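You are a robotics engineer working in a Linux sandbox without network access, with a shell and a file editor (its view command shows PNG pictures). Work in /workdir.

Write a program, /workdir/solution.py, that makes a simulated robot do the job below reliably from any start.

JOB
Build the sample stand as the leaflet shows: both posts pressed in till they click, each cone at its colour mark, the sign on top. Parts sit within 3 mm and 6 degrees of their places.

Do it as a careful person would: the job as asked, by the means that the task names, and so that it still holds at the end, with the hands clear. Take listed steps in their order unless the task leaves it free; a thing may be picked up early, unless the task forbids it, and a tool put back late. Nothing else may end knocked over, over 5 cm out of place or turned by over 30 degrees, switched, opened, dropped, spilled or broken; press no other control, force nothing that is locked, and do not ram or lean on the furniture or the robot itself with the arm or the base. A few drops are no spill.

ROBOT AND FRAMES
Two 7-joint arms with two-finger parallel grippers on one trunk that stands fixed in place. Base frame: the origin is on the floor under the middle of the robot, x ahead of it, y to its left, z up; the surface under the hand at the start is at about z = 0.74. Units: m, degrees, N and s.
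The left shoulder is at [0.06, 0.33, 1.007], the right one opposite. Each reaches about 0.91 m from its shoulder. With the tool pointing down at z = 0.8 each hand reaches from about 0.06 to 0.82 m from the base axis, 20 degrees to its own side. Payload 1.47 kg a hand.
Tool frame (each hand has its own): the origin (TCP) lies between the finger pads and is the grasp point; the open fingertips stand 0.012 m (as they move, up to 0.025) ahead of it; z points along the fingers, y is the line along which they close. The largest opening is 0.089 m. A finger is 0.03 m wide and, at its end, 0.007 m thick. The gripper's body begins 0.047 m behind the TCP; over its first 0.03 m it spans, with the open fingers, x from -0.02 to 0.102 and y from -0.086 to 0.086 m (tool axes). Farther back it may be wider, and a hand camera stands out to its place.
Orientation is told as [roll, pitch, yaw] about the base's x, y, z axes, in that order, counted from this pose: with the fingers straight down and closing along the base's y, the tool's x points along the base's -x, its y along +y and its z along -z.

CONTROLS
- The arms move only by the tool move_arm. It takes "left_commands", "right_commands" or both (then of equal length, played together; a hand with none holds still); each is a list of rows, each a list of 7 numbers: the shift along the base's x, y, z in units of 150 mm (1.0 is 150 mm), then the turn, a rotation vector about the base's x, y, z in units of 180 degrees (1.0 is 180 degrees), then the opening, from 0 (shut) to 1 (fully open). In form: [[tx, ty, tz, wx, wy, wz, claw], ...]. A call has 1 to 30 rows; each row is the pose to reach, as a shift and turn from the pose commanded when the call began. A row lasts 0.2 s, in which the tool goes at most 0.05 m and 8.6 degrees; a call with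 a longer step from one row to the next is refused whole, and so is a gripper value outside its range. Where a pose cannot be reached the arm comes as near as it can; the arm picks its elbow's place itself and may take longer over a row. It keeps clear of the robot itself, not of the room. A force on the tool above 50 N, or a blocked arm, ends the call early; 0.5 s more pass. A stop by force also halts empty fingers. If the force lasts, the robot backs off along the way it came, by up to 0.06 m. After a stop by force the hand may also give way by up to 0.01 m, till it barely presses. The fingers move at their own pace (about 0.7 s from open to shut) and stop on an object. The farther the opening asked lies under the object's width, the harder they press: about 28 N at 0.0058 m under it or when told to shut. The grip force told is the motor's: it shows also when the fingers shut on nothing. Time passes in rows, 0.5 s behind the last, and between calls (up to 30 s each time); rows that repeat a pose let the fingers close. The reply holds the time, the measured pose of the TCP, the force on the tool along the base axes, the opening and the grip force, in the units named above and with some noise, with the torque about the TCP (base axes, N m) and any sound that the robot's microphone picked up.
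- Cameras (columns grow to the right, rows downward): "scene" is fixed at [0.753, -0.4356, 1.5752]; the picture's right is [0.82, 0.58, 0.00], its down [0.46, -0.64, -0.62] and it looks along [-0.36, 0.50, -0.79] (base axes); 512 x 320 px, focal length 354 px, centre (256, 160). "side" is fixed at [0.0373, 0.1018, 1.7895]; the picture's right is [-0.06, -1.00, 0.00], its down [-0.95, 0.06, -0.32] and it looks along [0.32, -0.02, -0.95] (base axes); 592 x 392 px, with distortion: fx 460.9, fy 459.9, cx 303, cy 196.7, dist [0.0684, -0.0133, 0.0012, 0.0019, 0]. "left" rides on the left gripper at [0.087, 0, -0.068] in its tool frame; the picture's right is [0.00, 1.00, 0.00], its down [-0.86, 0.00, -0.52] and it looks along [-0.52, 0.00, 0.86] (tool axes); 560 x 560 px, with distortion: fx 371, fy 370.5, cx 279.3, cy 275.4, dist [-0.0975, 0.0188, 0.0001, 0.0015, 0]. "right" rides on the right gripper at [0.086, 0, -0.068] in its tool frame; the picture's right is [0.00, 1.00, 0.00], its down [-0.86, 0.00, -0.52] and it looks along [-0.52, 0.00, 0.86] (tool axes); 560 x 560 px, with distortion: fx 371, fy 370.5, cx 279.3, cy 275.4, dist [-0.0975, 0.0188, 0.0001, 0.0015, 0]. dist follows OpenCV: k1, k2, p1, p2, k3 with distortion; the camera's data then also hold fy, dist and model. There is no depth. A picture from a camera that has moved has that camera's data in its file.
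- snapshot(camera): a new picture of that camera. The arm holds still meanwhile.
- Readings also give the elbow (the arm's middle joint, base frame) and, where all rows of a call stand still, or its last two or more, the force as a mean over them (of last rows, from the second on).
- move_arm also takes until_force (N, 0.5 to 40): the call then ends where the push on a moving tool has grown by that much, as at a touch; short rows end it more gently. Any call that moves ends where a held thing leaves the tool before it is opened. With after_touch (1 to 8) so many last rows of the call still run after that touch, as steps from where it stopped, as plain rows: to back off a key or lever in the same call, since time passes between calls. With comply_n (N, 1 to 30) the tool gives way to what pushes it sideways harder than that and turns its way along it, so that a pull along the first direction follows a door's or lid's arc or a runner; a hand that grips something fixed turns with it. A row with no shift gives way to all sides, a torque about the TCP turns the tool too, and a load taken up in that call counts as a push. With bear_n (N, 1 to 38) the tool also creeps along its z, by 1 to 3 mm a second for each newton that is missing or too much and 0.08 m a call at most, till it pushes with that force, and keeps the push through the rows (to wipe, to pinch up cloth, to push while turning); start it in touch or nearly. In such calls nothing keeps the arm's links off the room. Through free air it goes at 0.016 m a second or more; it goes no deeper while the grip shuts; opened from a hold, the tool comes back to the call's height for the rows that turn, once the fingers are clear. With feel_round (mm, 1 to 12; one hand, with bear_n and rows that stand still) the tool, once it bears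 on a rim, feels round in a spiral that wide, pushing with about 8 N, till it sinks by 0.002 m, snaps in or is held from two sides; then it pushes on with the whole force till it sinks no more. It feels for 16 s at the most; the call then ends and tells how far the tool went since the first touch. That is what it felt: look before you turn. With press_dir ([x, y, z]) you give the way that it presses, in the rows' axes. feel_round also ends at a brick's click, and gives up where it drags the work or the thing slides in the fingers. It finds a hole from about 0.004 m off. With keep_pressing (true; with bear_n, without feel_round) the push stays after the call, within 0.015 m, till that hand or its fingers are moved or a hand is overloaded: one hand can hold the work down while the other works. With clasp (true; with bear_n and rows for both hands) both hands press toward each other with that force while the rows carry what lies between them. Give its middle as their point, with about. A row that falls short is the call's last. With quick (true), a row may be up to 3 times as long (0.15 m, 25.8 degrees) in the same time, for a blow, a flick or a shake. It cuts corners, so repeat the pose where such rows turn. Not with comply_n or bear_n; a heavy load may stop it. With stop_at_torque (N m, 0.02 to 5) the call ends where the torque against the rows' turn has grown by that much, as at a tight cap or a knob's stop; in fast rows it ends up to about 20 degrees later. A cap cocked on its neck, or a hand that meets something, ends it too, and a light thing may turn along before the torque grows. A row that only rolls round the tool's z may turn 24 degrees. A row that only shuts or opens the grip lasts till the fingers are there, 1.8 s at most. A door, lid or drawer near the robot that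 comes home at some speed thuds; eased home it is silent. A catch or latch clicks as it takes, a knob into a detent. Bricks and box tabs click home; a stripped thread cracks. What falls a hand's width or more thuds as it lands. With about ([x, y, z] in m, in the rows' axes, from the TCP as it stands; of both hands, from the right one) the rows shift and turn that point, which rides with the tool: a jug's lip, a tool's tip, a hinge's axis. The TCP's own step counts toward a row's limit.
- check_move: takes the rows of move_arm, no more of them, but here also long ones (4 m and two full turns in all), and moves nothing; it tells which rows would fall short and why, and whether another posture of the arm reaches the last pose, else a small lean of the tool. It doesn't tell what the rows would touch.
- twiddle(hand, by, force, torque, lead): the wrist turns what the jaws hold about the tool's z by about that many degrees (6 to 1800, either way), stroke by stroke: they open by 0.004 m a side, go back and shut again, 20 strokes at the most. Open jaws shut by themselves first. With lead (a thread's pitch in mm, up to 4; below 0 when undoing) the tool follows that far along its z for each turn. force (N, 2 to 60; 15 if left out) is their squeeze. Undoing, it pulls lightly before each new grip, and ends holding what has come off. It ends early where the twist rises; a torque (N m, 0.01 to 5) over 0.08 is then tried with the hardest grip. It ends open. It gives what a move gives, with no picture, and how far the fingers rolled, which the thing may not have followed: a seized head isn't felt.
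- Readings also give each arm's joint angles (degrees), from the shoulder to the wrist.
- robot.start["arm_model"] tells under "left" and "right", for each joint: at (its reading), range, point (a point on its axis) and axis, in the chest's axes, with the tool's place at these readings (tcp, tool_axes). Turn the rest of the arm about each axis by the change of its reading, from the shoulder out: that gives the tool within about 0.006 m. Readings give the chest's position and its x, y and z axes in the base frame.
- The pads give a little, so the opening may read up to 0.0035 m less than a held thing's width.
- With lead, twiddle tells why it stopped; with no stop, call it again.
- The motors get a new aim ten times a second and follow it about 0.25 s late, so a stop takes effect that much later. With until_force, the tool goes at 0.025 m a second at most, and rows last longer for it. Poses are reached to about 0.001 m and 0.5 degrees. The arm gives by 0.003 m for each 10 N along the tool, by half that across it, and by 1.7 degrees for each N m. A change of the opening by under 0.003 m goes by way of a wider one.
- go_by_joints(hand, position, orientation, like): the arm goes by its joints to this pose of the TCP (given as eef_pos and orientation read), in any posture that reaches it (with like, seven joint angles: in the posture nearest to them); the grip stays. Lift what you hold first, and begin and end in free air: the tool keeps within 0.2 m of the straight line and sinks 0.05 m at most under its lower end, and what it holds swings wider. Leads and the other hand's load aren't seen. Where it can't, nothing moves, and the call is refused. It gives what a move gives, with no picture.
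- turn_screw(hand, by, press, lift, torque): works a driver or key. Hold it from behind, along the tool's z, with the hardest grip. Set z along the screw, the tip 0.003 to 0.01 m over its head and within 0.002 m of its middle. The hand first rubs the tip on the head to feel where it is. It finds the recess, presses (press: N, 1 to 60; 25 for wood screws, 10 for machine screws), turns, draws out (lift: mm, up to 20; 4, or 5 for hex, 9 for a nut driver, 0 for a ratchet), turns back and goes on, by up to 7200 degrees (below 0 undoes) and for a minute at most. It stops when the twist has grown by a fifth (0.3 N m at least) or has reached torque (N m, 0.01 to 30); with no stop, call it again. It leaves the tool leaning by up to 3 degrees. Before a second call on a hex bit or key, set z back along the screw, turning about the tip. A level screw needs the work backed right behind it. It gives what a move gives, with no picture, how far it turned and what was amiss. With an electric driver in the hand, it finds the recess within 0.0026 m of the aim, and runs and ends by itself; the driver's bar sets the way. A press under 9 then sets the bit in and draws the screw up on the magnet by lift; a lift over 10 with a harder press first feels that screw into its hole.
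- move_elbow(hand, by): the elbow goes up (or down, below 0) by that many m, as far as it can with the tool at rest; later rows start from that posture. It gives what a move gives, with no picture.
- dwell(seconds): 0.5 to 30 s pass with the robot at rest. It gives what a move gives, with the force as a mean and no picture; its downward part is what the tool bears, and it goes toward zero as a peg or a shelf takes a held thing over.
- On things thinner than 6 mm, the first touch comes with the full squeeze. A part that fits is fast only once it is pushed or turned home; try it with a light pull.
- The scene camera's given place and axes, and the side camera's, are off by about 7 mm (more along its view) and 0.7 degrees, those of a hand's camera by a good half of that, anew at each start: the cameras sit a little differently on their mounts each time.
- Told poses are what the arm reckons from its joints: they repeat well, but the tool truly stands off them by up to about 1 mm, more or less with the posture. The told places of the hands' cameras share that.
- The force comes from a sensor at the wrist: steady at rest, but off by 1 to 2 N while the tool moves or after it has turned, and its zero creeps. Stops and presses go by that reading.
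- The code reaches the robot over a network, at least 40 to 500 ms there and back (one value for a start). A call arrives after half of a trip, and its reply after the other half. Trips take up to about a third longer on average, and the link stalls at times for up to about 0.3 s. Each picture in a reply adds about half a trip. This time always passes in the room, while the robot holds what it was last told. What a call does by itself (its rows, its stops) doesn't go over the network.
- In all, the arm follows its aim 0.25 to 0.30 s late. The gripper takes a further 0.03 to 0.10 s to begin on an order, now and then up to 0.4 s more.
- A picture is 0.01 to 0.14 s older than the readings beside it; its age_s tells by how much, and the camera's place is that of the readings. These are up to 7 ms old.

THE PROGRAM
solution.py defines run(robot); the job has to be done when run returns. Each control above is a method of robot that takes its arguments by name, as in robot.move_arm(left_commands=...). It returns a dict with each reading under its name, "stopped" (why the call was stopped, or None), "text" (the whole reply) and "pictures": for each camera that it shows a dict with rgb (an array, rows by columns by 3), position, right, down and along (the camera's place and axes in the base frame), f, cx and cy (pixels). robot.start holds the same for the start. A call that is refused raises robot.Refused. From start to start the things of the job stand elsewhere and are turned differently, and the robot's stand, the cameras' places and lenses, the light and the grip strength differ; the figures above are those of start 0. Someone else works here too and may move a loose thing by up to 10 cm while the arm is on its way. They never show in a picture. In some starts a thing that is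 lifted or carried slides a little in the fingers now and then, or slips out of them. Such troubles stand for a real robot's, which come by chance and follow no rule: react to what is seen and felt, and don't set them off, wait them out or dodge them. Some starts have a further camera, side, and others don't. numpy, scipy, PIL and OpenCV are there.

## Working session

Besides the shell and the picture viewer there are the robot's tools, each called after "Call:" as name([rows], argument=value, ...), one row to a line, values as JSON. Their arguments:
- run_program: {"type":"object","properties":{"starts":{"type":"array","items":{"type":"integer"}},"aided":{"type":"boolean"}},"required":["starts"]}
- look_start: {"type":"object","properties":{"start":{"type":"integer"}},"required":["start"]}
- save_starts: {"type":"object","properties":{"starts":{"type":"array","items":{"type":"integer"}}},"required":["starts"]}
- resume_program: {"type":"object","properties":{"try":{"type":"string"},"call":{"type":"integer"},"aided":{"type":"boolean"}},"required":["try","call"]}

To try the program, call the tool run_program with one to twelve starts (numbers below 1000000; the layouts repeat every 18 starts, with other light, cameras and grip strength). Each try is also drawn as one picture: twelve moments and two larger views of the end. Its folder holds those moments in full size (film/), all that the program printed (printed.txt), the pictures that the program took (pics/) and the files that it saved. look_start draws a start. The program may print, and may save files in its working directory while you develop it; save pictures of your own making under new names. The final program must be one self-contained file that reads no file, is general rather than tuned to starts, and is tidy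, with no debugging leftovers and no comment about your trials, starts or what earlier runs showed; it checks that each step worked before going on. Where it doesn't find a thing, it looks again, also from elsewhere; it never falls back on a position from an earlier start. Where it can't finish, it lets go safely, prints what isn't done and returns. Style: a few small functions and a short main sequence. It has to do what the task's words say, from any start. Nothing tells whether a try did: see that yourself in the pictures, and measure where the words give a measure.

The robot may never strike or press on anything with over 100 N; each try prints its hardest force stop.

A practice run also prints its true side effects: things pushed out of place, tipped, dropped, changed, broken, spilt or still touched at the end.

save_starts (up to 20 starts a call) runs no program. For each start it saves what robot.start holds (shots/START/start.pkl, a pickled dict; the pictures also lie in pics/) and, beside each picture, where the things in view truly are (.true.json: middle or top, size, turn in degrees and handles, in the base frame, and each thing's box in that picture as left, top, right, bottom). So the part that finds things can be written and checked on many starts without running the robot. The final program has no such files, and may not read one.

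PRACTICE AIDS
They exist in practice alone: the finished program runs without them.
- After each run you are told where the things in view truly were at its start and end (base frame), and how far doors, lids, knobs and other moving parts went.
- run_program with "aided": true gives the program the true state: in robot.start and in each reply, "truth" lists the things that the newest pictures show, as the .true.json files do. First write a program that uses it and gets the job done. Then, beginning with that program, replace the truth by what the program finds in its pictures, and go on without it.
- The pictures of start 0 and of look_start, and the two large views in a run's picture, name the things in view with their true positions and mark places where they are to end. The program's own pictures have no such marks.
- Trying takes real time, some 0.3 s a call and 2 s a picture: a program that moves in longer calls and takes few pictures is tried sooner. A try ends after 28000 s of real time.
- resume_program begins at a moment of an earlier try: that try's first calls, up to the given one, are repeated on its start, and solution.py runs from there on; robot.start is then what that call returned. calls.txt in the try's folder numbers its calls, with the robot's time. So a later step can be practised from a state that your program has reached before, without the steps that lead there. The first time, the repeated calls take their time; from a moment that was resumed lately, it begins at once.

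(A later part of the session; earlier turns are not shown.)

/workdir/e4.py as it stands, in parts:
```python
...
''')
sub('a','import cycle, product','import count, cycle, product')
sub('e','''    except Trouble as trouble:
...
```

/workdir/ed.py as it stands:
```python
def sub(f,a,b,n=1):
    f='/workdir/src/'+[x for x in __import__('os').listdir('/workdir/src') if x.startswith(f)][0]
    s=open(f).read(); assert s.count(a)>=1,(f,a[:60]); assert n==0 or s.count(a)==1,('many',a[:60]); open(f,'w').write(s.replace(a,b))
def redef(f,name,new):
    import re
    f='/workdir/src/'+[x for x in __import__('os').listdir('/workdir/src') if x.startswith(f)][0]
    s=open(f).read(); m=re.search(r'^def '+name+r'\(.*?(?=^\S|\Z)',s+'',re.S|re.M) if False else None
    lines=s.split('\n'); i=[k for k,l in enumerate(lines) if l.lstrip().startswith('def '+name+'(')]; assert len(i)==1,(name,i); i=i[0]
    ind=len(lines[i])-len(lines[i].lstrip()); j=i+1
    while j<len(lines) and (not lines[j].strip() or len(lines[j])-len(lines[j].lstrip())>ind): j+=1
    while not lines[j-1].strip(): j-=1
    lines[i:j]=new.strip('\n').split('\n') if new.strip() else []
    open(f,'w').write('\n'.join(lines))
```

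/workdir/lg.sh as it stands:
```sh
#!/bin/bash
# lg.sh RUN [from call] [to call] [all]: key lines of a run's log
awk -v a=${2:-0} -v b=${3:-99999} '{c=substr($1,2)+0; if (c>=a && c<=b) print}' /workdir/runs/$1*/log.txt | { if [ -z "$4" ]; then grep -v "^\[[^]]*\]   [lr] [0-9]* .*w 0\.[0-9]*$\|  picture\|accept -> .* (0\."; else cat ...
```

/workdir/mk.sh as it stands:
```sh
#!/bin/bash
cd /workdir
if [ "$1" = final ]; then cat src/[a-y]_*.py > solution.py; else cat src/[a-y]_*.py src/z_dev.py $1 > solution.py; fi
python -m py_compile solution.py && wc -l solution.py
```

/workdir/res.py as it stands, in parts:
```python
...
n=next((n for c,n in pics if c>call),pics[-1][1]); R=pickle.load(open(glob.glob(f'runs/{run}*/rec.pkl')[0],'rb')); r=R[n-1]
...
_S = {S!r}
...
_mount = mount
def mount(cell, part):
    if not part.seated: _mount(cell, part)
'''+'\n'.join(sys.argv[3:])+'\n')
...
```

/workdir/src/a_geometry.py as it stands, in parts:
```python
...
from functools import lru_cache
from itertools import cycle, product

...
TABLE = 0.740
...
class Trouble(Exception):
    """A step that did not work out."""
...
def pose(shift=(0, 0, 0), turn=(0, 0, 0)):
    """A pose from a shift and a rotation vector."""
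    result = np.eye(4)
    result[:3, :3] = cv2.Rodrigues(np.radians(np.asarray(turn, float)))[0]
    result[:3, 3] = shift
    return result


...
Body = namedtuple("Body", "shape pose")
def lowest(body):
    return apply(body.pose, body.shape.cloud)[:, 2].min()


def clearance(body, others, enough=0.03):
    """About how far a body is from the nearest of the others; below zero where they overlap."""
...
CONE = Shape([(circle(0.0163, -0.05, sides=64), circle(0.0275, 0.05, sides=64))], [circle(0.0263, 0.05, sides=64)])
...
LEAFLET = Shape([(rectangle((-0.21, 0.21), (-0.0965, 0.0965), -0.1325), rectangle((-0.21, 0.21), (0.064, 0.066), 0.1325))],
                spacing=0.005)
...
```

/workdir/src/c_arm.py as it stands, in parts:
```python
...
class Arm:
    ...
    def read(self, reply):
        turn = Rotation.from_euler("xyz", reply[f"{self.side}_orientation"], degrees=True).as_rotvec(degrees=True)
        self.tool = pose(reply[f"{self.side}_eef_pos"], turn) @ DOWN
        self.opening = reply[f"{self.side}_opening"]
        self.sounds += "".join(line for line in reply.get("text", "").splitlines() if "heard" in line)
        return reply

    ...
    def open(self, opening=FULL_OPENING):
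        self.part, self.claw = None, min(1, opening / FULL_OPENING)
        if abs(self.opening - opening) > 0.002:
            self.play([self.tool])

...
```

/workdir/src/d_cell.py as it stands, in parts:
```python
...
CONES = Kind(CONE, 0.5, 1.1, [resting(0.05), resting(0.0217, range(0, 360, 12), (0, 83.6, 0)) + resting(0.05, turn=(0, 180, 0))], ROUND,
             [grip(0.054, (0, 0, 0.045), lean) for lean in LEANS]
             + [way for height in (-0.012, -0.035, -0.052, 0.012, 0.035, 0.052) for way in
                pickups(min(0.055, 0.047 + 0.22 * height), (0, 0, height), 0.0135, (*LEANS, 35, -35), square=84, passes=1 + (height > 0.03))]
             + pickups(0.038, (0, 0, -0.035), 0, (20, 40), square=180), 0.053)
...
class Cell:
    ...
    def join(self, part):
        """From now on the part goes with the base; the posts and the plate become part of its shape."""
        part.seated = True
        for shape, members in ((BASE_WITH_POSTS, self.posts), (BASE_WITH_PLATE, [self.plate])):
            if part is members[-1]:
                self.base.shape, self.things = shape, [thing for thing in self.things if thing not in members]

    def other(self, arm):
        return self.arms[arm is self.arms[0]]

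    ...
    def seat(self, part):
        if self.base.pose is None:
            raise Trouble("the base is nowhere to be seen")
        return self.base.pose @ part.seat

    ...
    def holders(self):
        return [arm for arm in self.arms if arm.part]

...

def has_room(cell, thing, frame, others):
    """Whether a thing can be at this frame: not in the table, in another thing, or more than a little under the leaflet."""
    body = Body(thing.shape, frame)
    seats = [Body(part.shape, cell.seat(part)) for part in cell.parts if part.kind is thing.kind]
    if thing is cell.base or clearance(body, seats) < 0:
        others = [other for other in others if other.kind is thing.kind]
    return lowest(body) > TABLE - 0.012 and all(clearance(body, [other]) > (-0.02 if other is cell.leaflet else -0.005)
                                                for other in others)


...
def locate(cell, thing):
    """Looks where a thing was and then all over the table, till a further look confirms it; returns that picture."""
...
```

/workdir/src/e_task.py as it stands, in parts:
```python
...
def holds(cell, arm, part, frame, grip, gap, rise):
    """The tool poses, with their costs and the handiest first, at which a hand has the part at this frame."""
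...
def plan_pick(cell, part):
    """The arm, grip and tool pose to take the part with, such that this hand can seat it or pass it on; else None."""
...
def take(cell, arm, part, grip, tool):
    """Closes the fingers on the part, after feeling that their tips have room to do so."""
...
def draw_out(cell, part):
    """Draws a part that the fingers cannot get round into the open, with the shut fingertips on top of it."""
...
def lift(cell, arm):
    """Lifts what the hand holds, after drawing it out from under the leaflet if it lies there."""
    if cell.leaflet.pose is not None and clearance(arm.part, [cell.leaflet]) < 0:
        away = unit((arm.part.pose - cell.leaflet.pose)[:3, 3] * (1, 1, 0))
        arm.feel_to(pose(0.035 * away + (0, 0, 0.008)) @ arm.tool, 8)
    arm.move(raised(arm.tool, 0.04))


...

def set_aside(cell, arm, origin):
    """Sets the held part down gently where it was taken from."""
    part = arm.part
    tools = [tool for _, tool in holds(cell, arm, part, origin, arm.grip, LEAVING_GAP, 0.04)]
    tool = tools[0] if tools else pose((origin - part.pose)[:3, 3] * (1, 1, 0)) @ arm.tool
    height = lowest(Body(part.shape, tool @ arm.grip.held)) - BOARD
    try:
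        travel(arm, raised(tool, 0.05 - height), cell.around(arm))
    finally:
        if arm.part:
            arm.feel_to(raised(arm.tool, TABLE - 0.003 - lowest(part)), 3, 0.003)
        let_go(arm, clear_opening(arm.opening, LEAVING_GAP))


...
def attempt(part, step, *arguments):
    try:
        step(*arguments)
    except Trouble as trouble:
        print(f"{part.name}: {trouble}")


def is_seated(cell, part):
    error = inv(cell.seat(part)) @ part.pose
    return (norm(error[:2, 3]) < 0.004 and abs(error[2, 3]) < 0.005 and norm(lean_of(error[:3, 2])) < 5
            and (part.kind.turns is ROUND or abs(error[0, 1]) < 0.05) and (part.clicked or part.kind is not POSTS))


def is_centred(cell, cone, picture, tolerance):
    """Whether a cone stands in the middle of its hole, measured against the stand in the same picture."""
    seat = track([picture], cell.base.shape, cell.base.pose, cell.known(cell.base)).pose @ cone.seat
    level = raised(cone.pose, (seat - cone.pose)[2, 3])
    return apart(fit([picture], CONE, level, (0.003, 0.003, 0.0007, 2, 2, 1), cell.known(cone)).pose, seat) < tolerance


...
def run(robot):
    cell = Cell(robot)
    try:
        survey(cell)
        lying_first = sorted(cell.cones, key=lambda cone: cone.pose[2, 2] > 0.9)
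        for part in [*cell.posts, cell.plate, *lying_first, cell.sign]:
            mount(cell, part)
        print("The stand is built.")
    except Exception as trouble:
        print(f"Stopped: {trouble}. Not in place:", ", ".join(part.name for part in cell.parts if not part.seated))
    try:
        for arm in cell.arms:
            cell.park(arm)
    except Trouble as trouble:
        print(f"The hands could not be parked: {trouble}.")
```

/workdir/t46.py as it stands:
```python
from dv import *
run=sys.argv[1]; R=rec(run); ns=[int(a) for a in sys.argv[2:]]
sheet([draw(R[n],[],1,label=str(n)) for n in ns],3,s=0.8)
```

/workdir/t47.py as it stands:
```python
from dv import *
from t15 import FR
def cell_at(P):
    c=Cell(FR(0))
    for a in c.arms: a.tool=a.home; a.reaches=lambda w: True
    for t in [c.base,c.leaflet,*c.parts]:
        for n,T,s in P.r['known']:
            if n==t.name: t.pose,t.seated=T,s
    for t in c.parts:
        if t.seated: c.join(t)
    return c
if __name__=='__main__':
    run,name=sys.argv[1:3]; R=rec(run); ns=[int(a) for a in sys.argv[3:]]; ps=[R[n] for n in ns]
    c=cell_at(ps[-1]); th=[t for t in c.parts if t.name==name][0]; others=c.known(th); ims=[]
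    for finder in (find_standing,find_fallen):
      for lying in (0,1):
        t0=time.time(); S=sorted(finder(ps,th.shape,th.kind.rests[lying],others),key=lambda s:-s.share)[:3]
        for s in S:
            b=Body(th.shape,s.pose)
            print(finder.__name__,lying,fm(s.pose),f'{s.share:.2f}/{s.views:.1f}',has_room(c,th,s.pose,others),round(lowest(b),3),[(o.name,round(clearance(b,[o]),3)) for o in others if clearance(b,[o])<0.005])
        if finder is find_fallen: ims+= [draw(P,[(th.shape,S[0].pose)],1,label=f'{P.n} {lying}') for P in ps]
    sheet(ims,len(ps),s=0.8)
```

Call:
resume_program(try="024_start26", call=245)

```text
start 26: the program ran to its end; ended at 914 s after 162 calls; force stops 0; side effects: none; picture: runs/030_start26/film.png
truly, at the start (base frame, m): white hole plate middle [0.29, 0.11, 0.768], turned -90.0 degrees; red sample cone middle [0.478, -0.326, 0.802], turned 117.0 degrees; cream sample cone middle [0.385, -0.22, 0.802], turned -90.0 degrees; green sample cone middle [0.567, -0.23, 0.802], turned 143.0 degrees; header sign middle [0.304, -0.193, 0.778], turned -95.0 degrees; wooden post middle [0.405, 0.16, 0.835], turned -90.0 degrees; wooden post middle [0.495, 0.16, 0.835], turned -90.0 degrees; slate stand base middle [0.435, -0.03, 0.762], turned -90.0 degrees; sample kit board middle [0.405, -0.03, 0.754], turned -90.0 degrees; stand leaflet middle [0.755, -0.109, 0.873], turned -92.0 degrees
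truly, at the end (base frame, m): white hole plate middle [0.435, -0.031, 0.821], turned -90.0 degrees; red sample cone middle [0.435, 0.031, 0.822], turned -46.0 degrees; cream sample cone middle [0.435, -0.03, 0.822], turned 11.0 degrees; green sample cone middle [0.436, -0.092, 0.822], turned 141.0 degrees; header sign middle [0.436, -0.029, 0.933], turned -90.0 degrees; wooden post middle [0.435, 0.078, 0.84], turned -100.0 degrees; wooden post middle [0.435, -0.138, 0.84], turned 29.0 degrees; blue tape gun middle [0.399, 0.579, 0.769], turned 10.0 degrees; address label middle [0.58, 0.715, 0.815], turned -90.0 degrees
cone 2: it is no longer where it was
cone 2: it cannot be passed to the other hand
cone 2: it cannot be passed to the other hand
cone 2: it cannot be passed to the other hand
cone 2: it cannot be passed to the other hand
cone 2: it cannot be passed to the other hand
The stand is built.
calls 162 pictures 44 clock 913.4 cpu 95
```

```bash
cd /workdir && W=190 ./lg.sh 030_start26 0 110 | grep -v "picture\|accept\|track -> [S]" | head -90; python res.py 024_start33 372 'def _after(cell): cell.sign.pose = pose((0.3963,0.0193,0.7983),(0,0,90.2))'
```

```text
[0] mount =========== cone 2
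[3] track -> BASE_WITH_PLATE (0.4345,-0.0302,0.7618) yaw-89.9 share 0.70 views 0.9
[3] track -> CONE (0.4306,-0.0177,0.9004) tilt0.1 yaw-2.0 share 0.14 views 1.0
[5] track -> BASE_WITH_PLATE (0.4342,-0.0307,0.7619) yaw-90.1 share 0.81 views 0.9
[5] track -> CONE (0.4380,-0.0205,0.8204) tilt0.1 yaw-92.0 share 0.20 views 0.6
[7] track -> BASE_WITH_PLATE (0.4339,-0.0307,0.7620) yaw-90.0 share 0.71 views 0.9
[7] track -> CONE (0.3635,-0.0455,0.7850) tilt97.7 yaw25.2 share 0.86 views 0.6
[7] is_seated -> False [ 15.1 -70.9 -36.9]
[8] plan_pick -> right grip 3 (0.3707,-0.0508,0.7996) tilt16.2 yaw-24.2
[12] track -> CONE (0.3639,-0.0456,0.7847) tilt97.7 yaw25.2 share 0.87 views 1.0
[15] track -> CONE (0.3643,-0.0456,0.7847) tilt97.6 yaw25.4 share 0.74 views 1.0
[19] track_held -> CONE (0.3602,-0.0439,0.8214) tilt72.4 yaw133.0 share 0.54 views 1.0 moved(tool) [3.7 0.7 1.8] [-0.5 25.4 -0.9]
[19] hand_over 
[22] track_held -> CONE (0.3544,-0.0054,0.9241) tilt11.5 yaw90.4 share 0.64 views 1.0 moved(tool) [-4.4  2.3 -8.7] [-0.8  8.4 -2.9]
[27] track -> CONE (0.3527,0.0029,0.9242) tilt11.4 yaw89.4 share 0.43 views 1.0
[30] track -> CONE (0.3525,0.0028,0.9240) tilt11.4 yaw90.5 share 0.36 views 1.0
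[31] take TROUBLE it is no longer where it was
[31] hand_over TROUBLE it is no longer where it was
[34] track_held -> CONE (0.3544,-0.0053,0.9241) tilt11.4 yaw93.7 share 0.63 views 1.0 moved(tool) [-6.3  1.8 -5.1] [ 2.6 -0.3 -1.8]
[34] hand_over 
[34] hand_over TROUBLE it cannot be passed to the other hand
[35] track_held -> CONE (0.3544,-0.0053,0.9241) tilt11.4 yaw93.7 share 0.62 views 1.0 moved(tool) [-0. -0. -0.] [ 0. -0.  0.]
[35] hand_over 
[35] hand_over TROUBLE it cannot be passed to the other hand
[36] track_held -> CONE (0.3544,-0.0053,0.9241) tilt11.4 yaw93.7 share 0.62 views 1.0 moved(tool) [-0.   0.   0.1] [-0.   0.1 -0. ]
[36] hand_over 
[36] hand_over TROUBLE it cannot be passed to the other hand
[37] track_held -> CONE (0.3544,-0.0052,0.9240) tilt11.3 yaw93.7 share 0.60 views 1.0 moved(tool) [-0.   0.   0.1] [ 0.   0.1 -0. ]
[37] hand_over 
[37] hand_over TROUBLE it cannot be passed to the other hand
[38] track_held -> CONE (0.3544,-0.0052,0.9241) tilt11.3 yaw93.7 share 0.63 views 1.0 moved(tool) [ 0.1 -0.  -0. ] [-0.  0. -0.]
[38] hand_over 
[38] hand_over TROUBLE it cannot be passed to the other hand
[41]   r 23 uf3 [0.3643, -0.0492, 0.8243] [-3.1, -47.9, -25.0] F [-1.0, 0.0, 1.3] w 0.0409 STOP 11 (right hand): the force on the tool change
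[46] track -> BASE_WITH_PLATE (0.4351,-0.0309,0.7620) yaw-89.9 share 0.72 views 0.8
[46] track -> CONE (0.3492,-0.0570,0.8124) tilt97.7 yaw-63.4 share 0.19 views 1.0
[48] track -> BASE_WITH_PLATE (0.4346,-0.0308,0.7620) yaw-89.9 share 0.76 views 0.9
[48] track -> CONE (0.4279,-0.0225,0.8218) tilt0.1 yaw-88.0 share 0.34 views 0.6
[50] track -> BASE_WITH_PLATE (0.4351,-0.0308,0.7619) yaw-89.9 share 0.58 views 0.9
[50] track -> CONE (0.3624,-0.0833,0.7840) tilt95.9 yaw-19.9 share 0.76 views 0.7
[50] is_seated -> False [ 52.8 -72.2 -37.9]
[53] track -> BASE_WITH_PLATE (0.4350,-0.0305,0.7621) yaw-89.8 share 0.75 views 0.9
[54] plan_pick -> right grip 53 (0.3272,-0.0417,0.7916) tilt16.9 yaw-45.5
[57] track -> CONE (0.3625,-0.0836,0.7837) tilt95.9 yaw-19.7 share 0.85 views 1.0
[60] track -> CONE (0.3634,-0.0840,0.7833) tilt95.8 yaw-19.5 share 0.77 views 1.0
[64] track_held -> CONE (0.3620,-0.0850,0.8228) tilt94.0 yaw-39.6 share 0.67 views 0.9 moved(tool) [ 0.2 -1.2  1.1] [2.6 2.  1. ]
[64] hand_over 
[68] track_held -> CONE (0.4501,0.0101,0.9767) tilt121.2 yaw112.9 share 0.53 views 0.9 moved(tool) [0.1 0.2 0.3] [-0.  -0.2 -0.1]
[73] track -> CONE (0.4506,0.0085,0.9770) tilt121.2 yaw112.8 share 0.89 views 0.9
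[76] track -> CONE (0.4509,0.0080,0.9772) tilt121.2 yaw112.9 share 0.86 views 0.9
[83] track_held -> CONE (0.4506,0.0076,0.9774) tilt121.0 yaw112.9 share 0.88 views 0.6 moved(tool) [-0.6 -0.1  0.4] [ 0.1 -0.3  0. ]
[83] hand_over 
[86] track_held -> CONE (0.4498,0.1222,0.9779) tilt80.0 yaw-147.0 share 0.78 views 0.6 moved(tool) [-0. -0.  0.] [0.1 0.  0. ]
[90] track -> CONE (0.4490,0.1207,0.9767) tilt79.9 yaw-146.4 share 0.76 views 1.0
[93] track -> CONE (0.4490,0.1230,0.9754) tilt79.9 yaw-146.6 share 0.71 views 1.0
[100] track_held -> CONE (0.4490,0.1227,0.9755) tilt79.6 yaw-145.8 share 0.74 views 0.8 moved(tool) [-0.2 -0.3  0.4] [ 0.1  0.1 -0. ]
[104] track_held -> CONE (0.4342,-0.0294,0.8942) tilt0.4 yaw-75.3 share 0.81 views 0.8 moved(tool) [-0.2  0.1  0.2] [ 0.1  0.1 -0. ]
[104] track -> BASE_WITH_PLATE (0.4344,-0.0304,0.7628) tilt0.3 yaw-89.8 share 0.78 views 0.6
[104] measure_stand -> (0.4345,-0.0304,0.7626) yaw-89.8
[105] insert goal (0.4343,-0.0299,0.8703) tilt0.3 yaw-59.8 off [ 0.1  0.5 58.9] [-0.14 -0.25  0.04]
[107]   r 16 uf4 [0.4343, -0.0298, 0.8692] [0.3, -0.4, -59.8] F [-0.1, 0.0, 0.5] w 0.0524 STOP 16 (right hand): the force on the tool change
[107] insert -> True off [ 0.   0.1 -1.1] [-0.06 -0.2   0.04]
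1328 solution.py
picture 105 [('post 1', True), ('post 2', True), ('hole plate', True), ('cone 1', True), ('cone 2', True), ('cone 3', True)]
```

Call:
resume_program(try="024_start33", call=372)

```text
start 33: the program ran to its end; ended at 1387 s after 38 calls; force stops 0; side effects: st sign is still touched; picture: runs/031_start33/film.png
truly, at the start (base frame, m): white hole plate middle [0.29, 0.16, 0.768], turned -90.0 degrees; red sample cone middle [0.445, -0.245, 0.802], turned -90.0 degrees; cream sample cone middle [0.385, -0.17, 0.802], turned -90.0 degrees; green sample cone middle [0.568, -0.169, 0.802], turned -56.0 degrees; header sign middle [0.29, -0.13, 0.778], turned -90.0 degrees; wooden post middle [0.405, 0.21, 0.835], turned -90.0 degrees; wooden post middle [0.495, 0.21, 0.835], turned -90.0 degrees; slate stand base middle [0.435, 0.02, 0.762], turned -90.0 degrees; sample kit board middle [0.405, 0.02, 0.754], turned -90.0 degrees; stand leaflet middle [0.758, 0.114, 0.873], turned -86.0 degrees; blue tape gun middle [0.399, 0.629, 0.769], turned 10.0 degrees
truly, at the end (base frame, m): white hole plate middle [0.435, 0.019, 0.821], turned -90.0 degrees; red sample cone middle [0.436, 0.081, 0.822], turned 85.0 degrees; cream sample cone middle [0.435, 0.018, 0.822], turned -19.0 degrees; green sample cone middle [0.436, -0.042, 0.822], turned -66.0 degrees; header sign middle [0.189, 0.046, 0.774], turned 174.0 degrees; wooden post middle [0.435, 0.128, 0.84], turned -89.0 degrees; wooden post middle [0.435, -0.088, 0.84], turned 110.0 degrees; blue tape gun middle [0.399, 0.629, 0.769], turned 10.0 degrees
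Stopped: the sign is nowhere to be seen. Not in place: sign
calls 38 pictures 16 clock 1386.3 cpu 1424
```

```bash
cd /workdir && W=190 ./lg.sh 031_start33 0 14 all | grep -v "picture\|accept" | head -40; python t46.py 031_start33 1 2 3 4 5 6
```

```text
[0] mount =========== sign
[1]   r 6  [0.3354, 0.0234, 1.0497] [0.0, -0.1, -3.7] F [-0.1, 0.2, -0.2] w 0.0885
[2] track -> SIGN (0.4052,0.0192,0.7971) tilt0.1 yaw90.3 share 0.38 views 0.7
[3]   r 17  [0.4005, 0.079, 1.0497] [0.2, 0.2, -93.9] F [-0.4, 0.0, -0.2] w 0.0885
[4] track -> SIGN (0.4419,0.0252,0.9328) tilt0.1 yaw-86.2 share 0.22 views 1.0
[5]   r 18  [0.4788, -0.2933, 1.0502] [-0.2, -0.2, 167.8] F [-0.4, 0.3, -0.1] w 0.0885
[6] track -> SIGN (0.4214,-0.2730,0.8432) tilt122.6 yaw-1.9 share 0.18 views 1.0
[7]   r 12  [0.4104, -0.0841, 1.05] [0.1, 0.1, -112.2] F [-0.3, 0.2, 0.2] w 0.0885
[8]   r 11  [0.3611, 0.0675, 1.0503] [-0.3, -0.1, -53.6] F [-0.1, 0.2, 0.1] w 0.0885
[9] track -> SIGN (0.4233,0.0322,0.9322) tilt0.2 yaw-89.9 share 0.25 views 1.0
[10]   r 11  [0.336, 0.0238, 1.0504] [0.4, 0.2, -4.0] F [-0.4, 0.5, 0.1] w 0.0885
[11] track -> BASE_WITH_PLATE (0.4341,0.0192,0.7624) yaw-89.8 share 0.83 views 0.8
[11] track -> SIGN (0.4284,0.0113,0.9336) yaw-90.1 share 0.25 views 0.8
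[12]   r 18  [0.4735, 0.0955, 1.0524] [2.5, 2.8, -97.8] F [-0.3, 0.3, 0.1] w 0.0885
[13] track -> SIGN (0.4339,0.0196,0.9334) yaw-89.7 share 0.13 views 1.0
[14]   r 13  [0.5211, 0.0595, 1.0548] [-1.5, 3.7, -157.9] F [-0.5, 0.3, -0.2] w 0.0885
```

View /workdir/runs/031_start33/film.png

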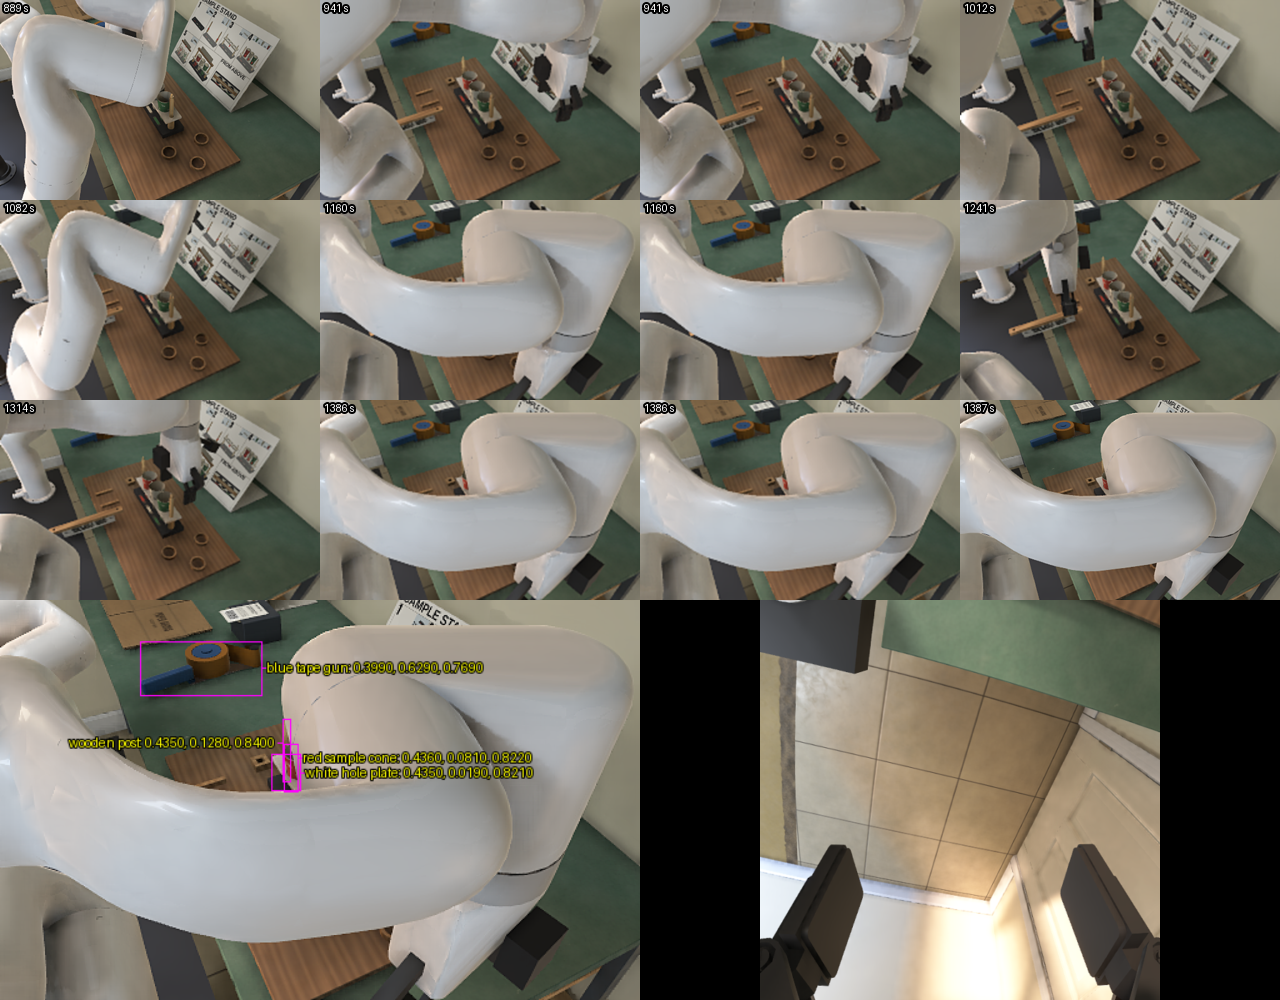

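```bash
cd /workdir && head -3 runs/028_start33/calls.txt; sed -n 366,384p runs/028_start33/calls.txt | cut -c1-120; tail -3 runs/028_start33/calls.txt| cut -c1-120
```

```text
1 2.2 s go_by_joints
2 4.5 s go_by_joints
3 7.4 s move_arm
366 885.4 s check_move
367 888.4 s move_arm
368 888.9 s snapshot
369 891.9 s move_arm
370 896.1 s move_arm
371 897.9 s move_arm
372 898.4 s snapshot
373 903.2 s move_arm
374 903.8 s snapshot
375 938.4 s move_arm
376 938.9 s snapshot
377 972.5 s move_arm
378 975.7 s move_arm
379 976.1 s snapshot
380 1009.8 s move_arm
381 1010.3 s snapshot
382 1012.9 s move_arm
383 1013.5 s snapshot
384 1016.0 s move_arm
390 1041.6 s move_arm
391 1042.1 s snapshot
392 1047.5 s move_arm
```

```bash
cd /workdir && python res.py 024_start33 372 'def _after(cell): cell.sign.pose = pose((0.3963,0.0193,0.7983),(0,0,90.2))'
```

```text
1328 solution.py
picture 105 [('post 1', True), ('post 2', True), ('hole plate', True), ('cone 1', True), ('cone 2', True), ('cone 3', True)]
```

Call:
resume_program(try="028_start33", call=381)

```text
start 33: the program ran to its end; ended at 1390 s after 30 calls; force stops 0; side effects: none; picture: runs/032_start33/film.png
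truly, at the start (base frame, m): white hole plate middle [0.29, 0.16, 0.768], turned -90.0 degrees; red sample cone middle [0.445, -0.245, 0.802], turned -90.0 degrees; cream sample cone middle [0.385, -0.17, 0.802], turned -90.0 degrees; green sample cone middle [0.568, -0.169, 0.802], turned -56.0 degrees; header sign middle [0.29, -0.13, 0.778], turned -90.0 degrees; wooden post middle [0.405, 0.21, 0.835], turned -90.0 degrees; wooden post middle [0.495, 0.21, 0.835], turned -90.0 degrees; slate stand base middle [0.435, 0.02, 0.762], turned -90.0 degrees; sample kit board middle [0.405, 0.02, 0.754], turned -90.0 degrees; stand leaflet middle [0.758, 0.114, 0.873], turned -86.0 degrees; blue tape gun middle [0.399, 0.629, 0.769], turned 10.0 degrees
truly, at the end (base frame, m): white hole plate middle [0.436, 0.019, 0.821], turned -90.0 degrees; red sample cone middle [0.433, 0.082, 0.824], turned 79.0 degrees; cream sample cone middle [0.434, 0.019, 0.824], turned -11.0 degrees; green sample cone middle [0.436, -0.042, 0.822], turned -66.0 degrees; header sign middle [0.355, 0.045, 0.829], turned 5.0 degrees; wooden post middle [0.435, 0.128, 0.84], turned -89.0 degrees; wooden post middle [0.435, -0.088, 0.84], turned 110.0 degrees; blue tape gun middle [0.399, 0.629, 0.769], turned 10.0 degrees
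Stopped: the sign is nowhere to be seen. Not in place: sign
calls 30 pictures 13 clock 1389.5 cpu 969
```

View /workdir/runs/032_start33/film.png

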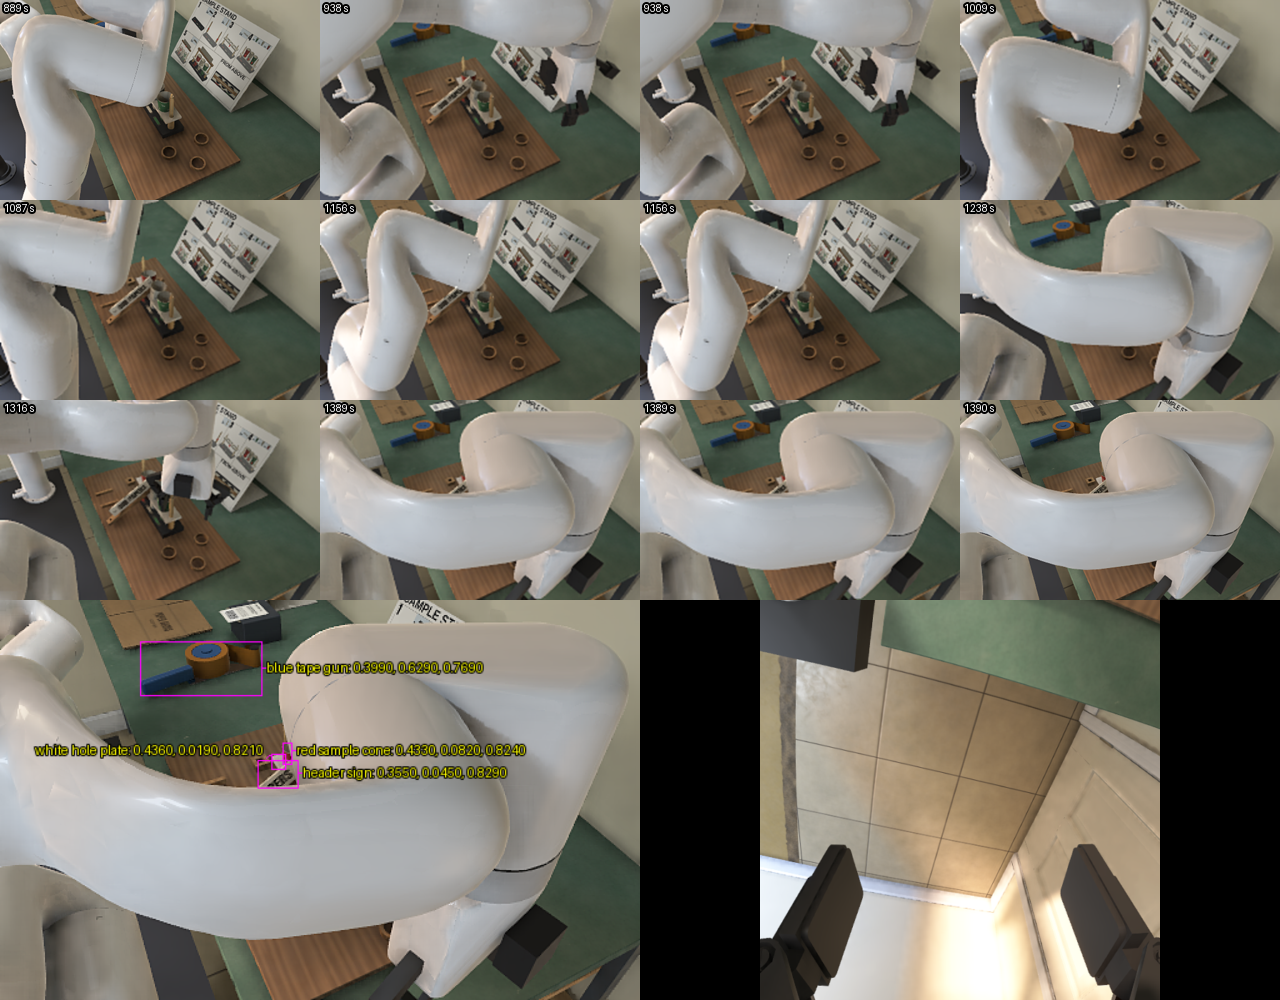

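```bash
cd /workdir && W=190 ./lg.sh 032_start33 0 8 all | grep -v "picture\|accept" | head -40; python t46.py 032_start33 1 2 3 4 5 6
```

```text
[0] mount =========== sign
[1]   r 5  [0.3363, 0.0237, 1.0497] [0.1, -0.2, -3.9] F [-0.2, 0.4, 0.2] w 0.0885
[2] track -> SIGN (0.4058,0.0194,0.7971) tilt0.1 yaw90.2 share 0.36 views 0.7
[3]   r 17  [0.4, 0.079, 1.0501] [-0.3, 0.1, -93.7] F [-0.7, 0.2, 0.2] w 0.0885
[4] track -> SIGN (0.4377,0.0252,0.9334) tilt0.1 yaw-89.9 share 0.18 views 1.0
[5]   r 13  [0.4506, 0.0461, 1.0503] [0.1, 0.0, -154.3] F [-0.4, 0.2, -0.1] w 0.0885
[6] track -> SIGN (0.4343,0.0193,0.9334) yaw-90.0 share 0.21 views 0.9
[7]   r 18  [0.3611, 0.0668, 1.0499] [0.3, 0.1, -53.9] F [-0.5, 0.2, 0.1] w 0.0885
[8] track -> SIGN (0.4263,0.0317,0.9336) tilt0.1 yaw-89.9 share 0.22 views 1.0
```

View /workdir/v/a.png

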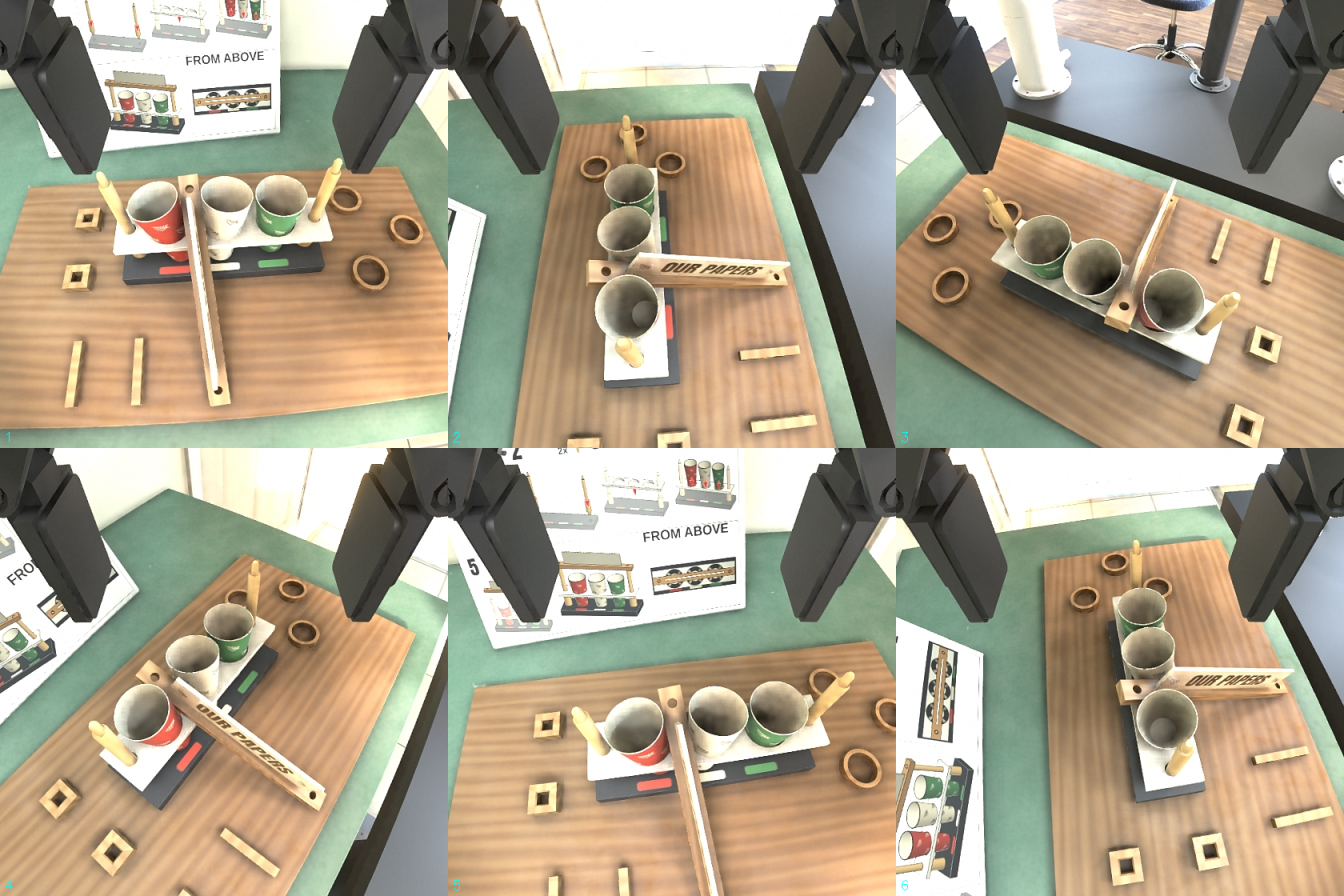

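```bash
cd /workdir && python t47.py 032_start33 "sign" 1 2 3
```

```text
find_standing 0 (0.3502,0.0421,0.7820) tilt0.2 yaw4.45 0.38/2.0 True 0.756 [('base', np.float64(-0.005)), ('cone 2', np.float64(0.004))]
find_standing 0 (0.3734,0.0442,0.7814) tilt0.3 yaw4.62 0.37/1.9 False 0.755 [('base', np.float64(-0.005))]
find_standing 0 (0.3483,0.0253,0.7808) tilt0.6 yaw174.03 0.30/2.0 False 0.754 [('base', np.float64(-0.006)), ('cone 2', np.float64(-0.019))]
find_standing 1 (0.3844,-0.0616,0.7527) tilt95.9 yaw-92.82 0.38/1.1 False 0.743 [('base', np.float64(-0.009))]
find_standing 1 (0.2607,0.0264,0.7511) tilt95.1 yaw89.97 0.28/3.0 True 0.74 []
find_standing 1 (0.2921,-0.0993,0.7497) tilt95.9 yaw88.55 0.24/3.0 True 0.74 []
find_fallen 0 (0.3547,0.0443,0.8296) tilt25.6 yaw5.29 0.88/2.6 False 0.752 [('base', np.float64(-0.0)), ('cone 1', np.float64(-0.006)), ('cone 2', np.float64(-0.004))]
find_fallen 0 (0.3547,0.0443,0.8296) tilt25.6 yaw-174.71 0.88/2.6 False 0.752 [('base', np.float64(-0.0)), ('cone 1', np.float64(-0.006)), ('cone 2', np.float64(-0.004))]
find_fallen 0 (0.3547,0.0443,0.8296) tilt25.6 yaw-174.72 0.88/2.6 False 0.752 [('base', np.float64(-0.0)), ('cone 1', np.float64(-0.006)), ('cone 2', np.float64(-0.004))]
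find_fallen 1 (0.2535,0.1200,0.7299) tilt115.7 yaw90.02 0.35/2.9 False 0.716 []
find_fallen 1 (0.2124,0.0881,0.7711) tilt123.1 yaw89.98 0.31/2.3 True 0.755 []
find_fallen 1 (0.2215,0.1494,0.7393) tilt93.1 yaw-89.96 0.27/2.6 True 0.728 []
```

```bash
cd /workdir && python - <<'E'
from ed import *
redef('d','has_room','''
def has_room(cell, thing, frame, others):
    """Whether a thing can be at this frame: not in the table nor in another thing; cones give way, the leaflet is hollow."""
    body, give = Body(thing.shape, frame), {LEAFLET: 0.02, CONE: 0.012}
    seats = [Body(part.shape, cell.seat(part)) for part in cell.parts if part.kind is thing.kind]
    if thing is cell.base or clearance(body, seats) < 0:
        others = [other for other in others if other.kind is thing.kind]
    return lowest(body) > TABLE - 0.012 and all(clearance(body, [other]) > -give.get(other.shape, 0.005) for other in others)
''')
redef('e','mount','''
def is_in_place(cell, part, tolerance):
    """Looks at a part; tells whether it is in its seat."""
    part.seated = False
    picture = locate(cell, part)
    if is_seated(cell, part) and (part.kind is not CONES or is_centred(cell, part, picture, tolerance)):
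        cell.join(part)
    return part.seated


def mount(cell, part):
    """Works on a part till a look at it shows it in its seat."""
    for tries in count():
        if is_in_place(cell, part, min(0.002 + 0.0005 * tries, 0.004)):
            return
        if tries == 12:
            raise Trouble(f"the {part.name} could not be put in its place")
        if tries:
            locate(cell, cell.base)
        attempt(part, move_part, cell, part)


def take_off(cell, part, place):
    """Lifts a seated part off the stand and sets it down at this place."""
    part.seated = False
    pick = plan_pick(cell, part)
    if pick is not None:
        arm, grip, tool = pick
        take(cell, arm, part, grip, tool)
        lift(cell, arm)
        set_aside(cell, arm, place)


def build(cell):
    """The leaflet's steps; the sign comes off again if a last look shows that a cone has been disturbed."""
    cones, spare_place = sorted(cell.cones, key=lambda cone: cone.pose[2, 2] > 0.9), cell.sign.pose  # lying ones first
    for part in [*cell.posts, cell.plate, *cones]:
        mount(cell, part)
    for again in range(3):
        if again:
            attempt(cell.sign, take_off, cell, cell.sign, spare_place)
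        for part in [*cones, cell.sign]:
            mount(cell, part)
        if all(is_in_place(cell, cone, 0.003) for cone in cones):
            return
    raise Trouble("a cone does not stay in its place")
''')
sub('e','''        lying_first = sorted(cell.cones, key=lambda cone: cone.pose[2, 2] > 0.9)
        for part in [*cell.posts, cell.plate, *lying_first, cell.sign]:
            mount(cell, part)
''','''        build(cell)
''')
sub('a','import cycle, product','import count, cycle, product')
s=open('res.py').read().replace('''    if not part.seated: _mount(cell, part)''','''    if part.name in _skip: _skip.remove(part.name)
    else: _mount(cell, part)
_skip = [n for n, T, s in _S["known"] if s for _ in range(2 if n[:4] == "cone" and all(s for n, T, s in _S["known"] if n[:4] == "cone") else 1)]''');open('res.py','w').write(s)
E
grep -n "count" src/[a-e]*.py | cut -c1-140
```

```text
src/a_geometry.py:10:from itertools import count, cycle, product
src/a_geometry.py:84:def grid(reach, count, axes=np.eye(3)[:2]):
src/a_geometry.py:85:    return np.array(list(product(np.linspace(-reach, reach, count), repeat=len(axes)))) @ axes
src/a_geometry.py:112:            count = len(rings[0])
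src/a_geometry.py:116:            faces = [np.tile(-up, (count, 1)), *sides, np.tile(up, (count, 1))]
src/a_geometry.py:118:                lines += zip(ring, np.roll(ring, -1, 0), faces[k], faces[k + 1], [k in (0, len(sides))] * count)
src/a_geometry.py:120:                lines += zip(low, high, side, np.roll(side, 1, 0), [count == 4] * count)
src/a_geometry.py:127:            count = max(1, round(norm(b - a) / spacing))
src/a_geometry.py:128:            samples += [(a + (b - a) * (k + 0.5) / count, b - a, *faces) for k in range(count)]
src/a_geometry.py:150:    def edges(self, eye, count):
src/a_geometry.py:154:        shown = shown[::max(1, len(shown) // count)]
src/b_vision.py:61:    def outline(self, shape, frame, count=400):
src/b_vision.py:64:        shown = shape.edges(inv(seen)[:3, 3], count)
src/c_arm.py:57:            count = int(max(norm(change[:3]) / step, (norm(change[3:6]) + abs(change[6])) / turn)) + 1
src/c_arm.py:58:            tools += [pose(at[:3], at[3:6]) @ yawed(at[6]) @ DOWN for at in np.linspace(first, last, count + 1)[1:]]
src/d_cell.py:105:        """The free arms, the nearer first; one that is out already counts as a little nearer."""
src/e_task.py:300:    for tries in count():
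```

```bash
cd /workdir && python - <<'E'
from ed import *
sub('a','import count, cycle, product','import cycle, product')
redef('e','mount','''
def mount(cell, part):
    """Works on a part till a look at it shows it in its seat."""
    tries = 0
    while not is_in_place(cell, part, min(0.002 + 0.0005 * tries, 0.004)):
        if tries == 12:
            raise Trouble(f"the {part.name} could not be put in its place")
        if tries:
            locate(cell, cell.base)
        attempt(part, move_part, cell, part)
        tries += 1
''')
redef('e','take_off','')
redef('e','move_part','''
def move_part(cell, part, aside=None):
    """Takes the part and brings it into its seat, or to a place aside; what cannot be seated is set down again."""
    part.seated, origin = False, part.pose
    pick = plan_pick(cell, part)
    if pick is None or len(part.blocked) > 2:
        return draw_out(cell, part)
    arm, grip, tool = pick
    take(cell, arm, part, grip, tool)
    try:
        lift(cell, arm)
        for _ in range(6 if aside is None else 0):
            for arm in cell.holders():
                attempt(part, deliver, cell, arm, part)
    finally:
        for arm in cell.holders():
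            set_aside(cell, arm, origin if aside is None else aside)
''')
sub('e','attempt(cell.sign, take_off, cell','attempt(cell.sign, move_part, cell')
sub('e','''def set_aside(cell, arm, origin):
    """Sets the held part down gently where it was taken from."""''','''def set_aside(cell, arm, place):
    """Sets the held part down gently at this place."""''')
sub('e','holds(cell, arm, part, origin, arm.grip','holds(cell, arm, part, place, arm.grip')
sub('e','pose((origin - part.pose)','pose((place - part.pose)')
sub('e','\n\n\n\n\n','\n\n\n')
E
python res.py 024_start33 372 'def _after(cell): cell.sign.pose = pose((0.3547,0.0443,0.8296),(0,0,5.3))@pose(turn=(0,-25.6,0))
_build = build
def build(cell):
    _skip.append("x"); p = cell.sign.pose; cell.sign.pose = pose((0.29,-0.13,0.778),(0,0,90)); _st["p"] = p
    _build(cell)
_m2 = mount
def mount(cell, part):
    if "p" in _st: cell.sign.pose = _st.pop("p")
    _m2(cell, part)'; tail -3 runs/032_start33/calls.txt
```

```text
1359 solution.py
picture 105 [('post 1', True), ('post 2', True), ('hole plate', True), ('cone 1', True), ('cone 2', True), ('cone 3', True)]
409 1354.1 s move_arm
410 1354.6 s snapshot
411 1389.5 s move_arm
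```

Call:
resume_program(try="032_start33", call=383)

```text
start 33: the program ran to its end; ended at 1636 s after 241 calls; force stops 0; side effects: none; picture: runs/033_start33/film.png
truly, at the start (base frame, m): white hole plate middle [0.29, 0.16, 0.768], turned -90.0 degrees; red sample cone middle [0.445, -0.245, 0.802], turned -90.0 degrees; cream sample cone middle [0.385, -0.17, 0.802], turned -90.0 degrees; green sample cone middle [0.568, -0.169, 0.802], turned -56.0 degrees; header sign middle [0.29, -0.13, 0.778], turned -90.0 degrees; wooden post middle [0.405, 0.21, 0.835], turned -90.0 degrees; wooden post middle [0.495, 0.21, 0.835], turned -90.0 degrees; slate stand base middle [0.435, 0.02, 0.762], turned -90.0 degrees; sample kit board middle [0.405, 0.02, 0.754], turned -90.0 degrees; stand leaflet middle [0.758, 0.114, 0.873], turned -86.0 degrees; blue tape gun middle [0.399, 0.629, 0.769], turned 10.0 degrees
truly, at the end (base frame, m): white hole plate middle [0.436, 0.019, 0.821], turned -90.0 degrees; red sample cone middle [0.433, 0.079, 0.824], turned 78.0 degrees; cream sample cone middle [0.433, 0.022, 0.824], turned -12.0 degrees; green sample cone middle [0.436, -0.042, 0.822], turned -66.0 degrees; header sign middle [0.29, -0.129, 0.778], turned -90.0 degrees; wooden post middle [0.435, 0.128, 0.84], turned -89.0 degrees; wooden post middle [0.435, -0.088, 0.84], turned 110.0 degrees; blue tape gun middle [0.399, 0.629, 0.769], turned 10.0 degrees
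sign: it slipped out of the fingers
cone 1: it is no longer where it was
cone 1: it is no longer where it was
cone 1: it is no longer where it was
cone 1: it is no longer where it was
cone 1: it is no longer where it was
cone 1: it is no longer where it was
cone 1: it is no longer where it was
cone 1: it is no longer where it was
cone 1: it is no longer where it was
cone 1: it is no longer where it was
cone 1: it is no longer where it was
cone 1: it is no longer where it was
Stopped: the cone 1 could not be put in its place. Not in place: cone 1, sign
calls 241 pictures 63 clock 1636.1 cpu 71
```

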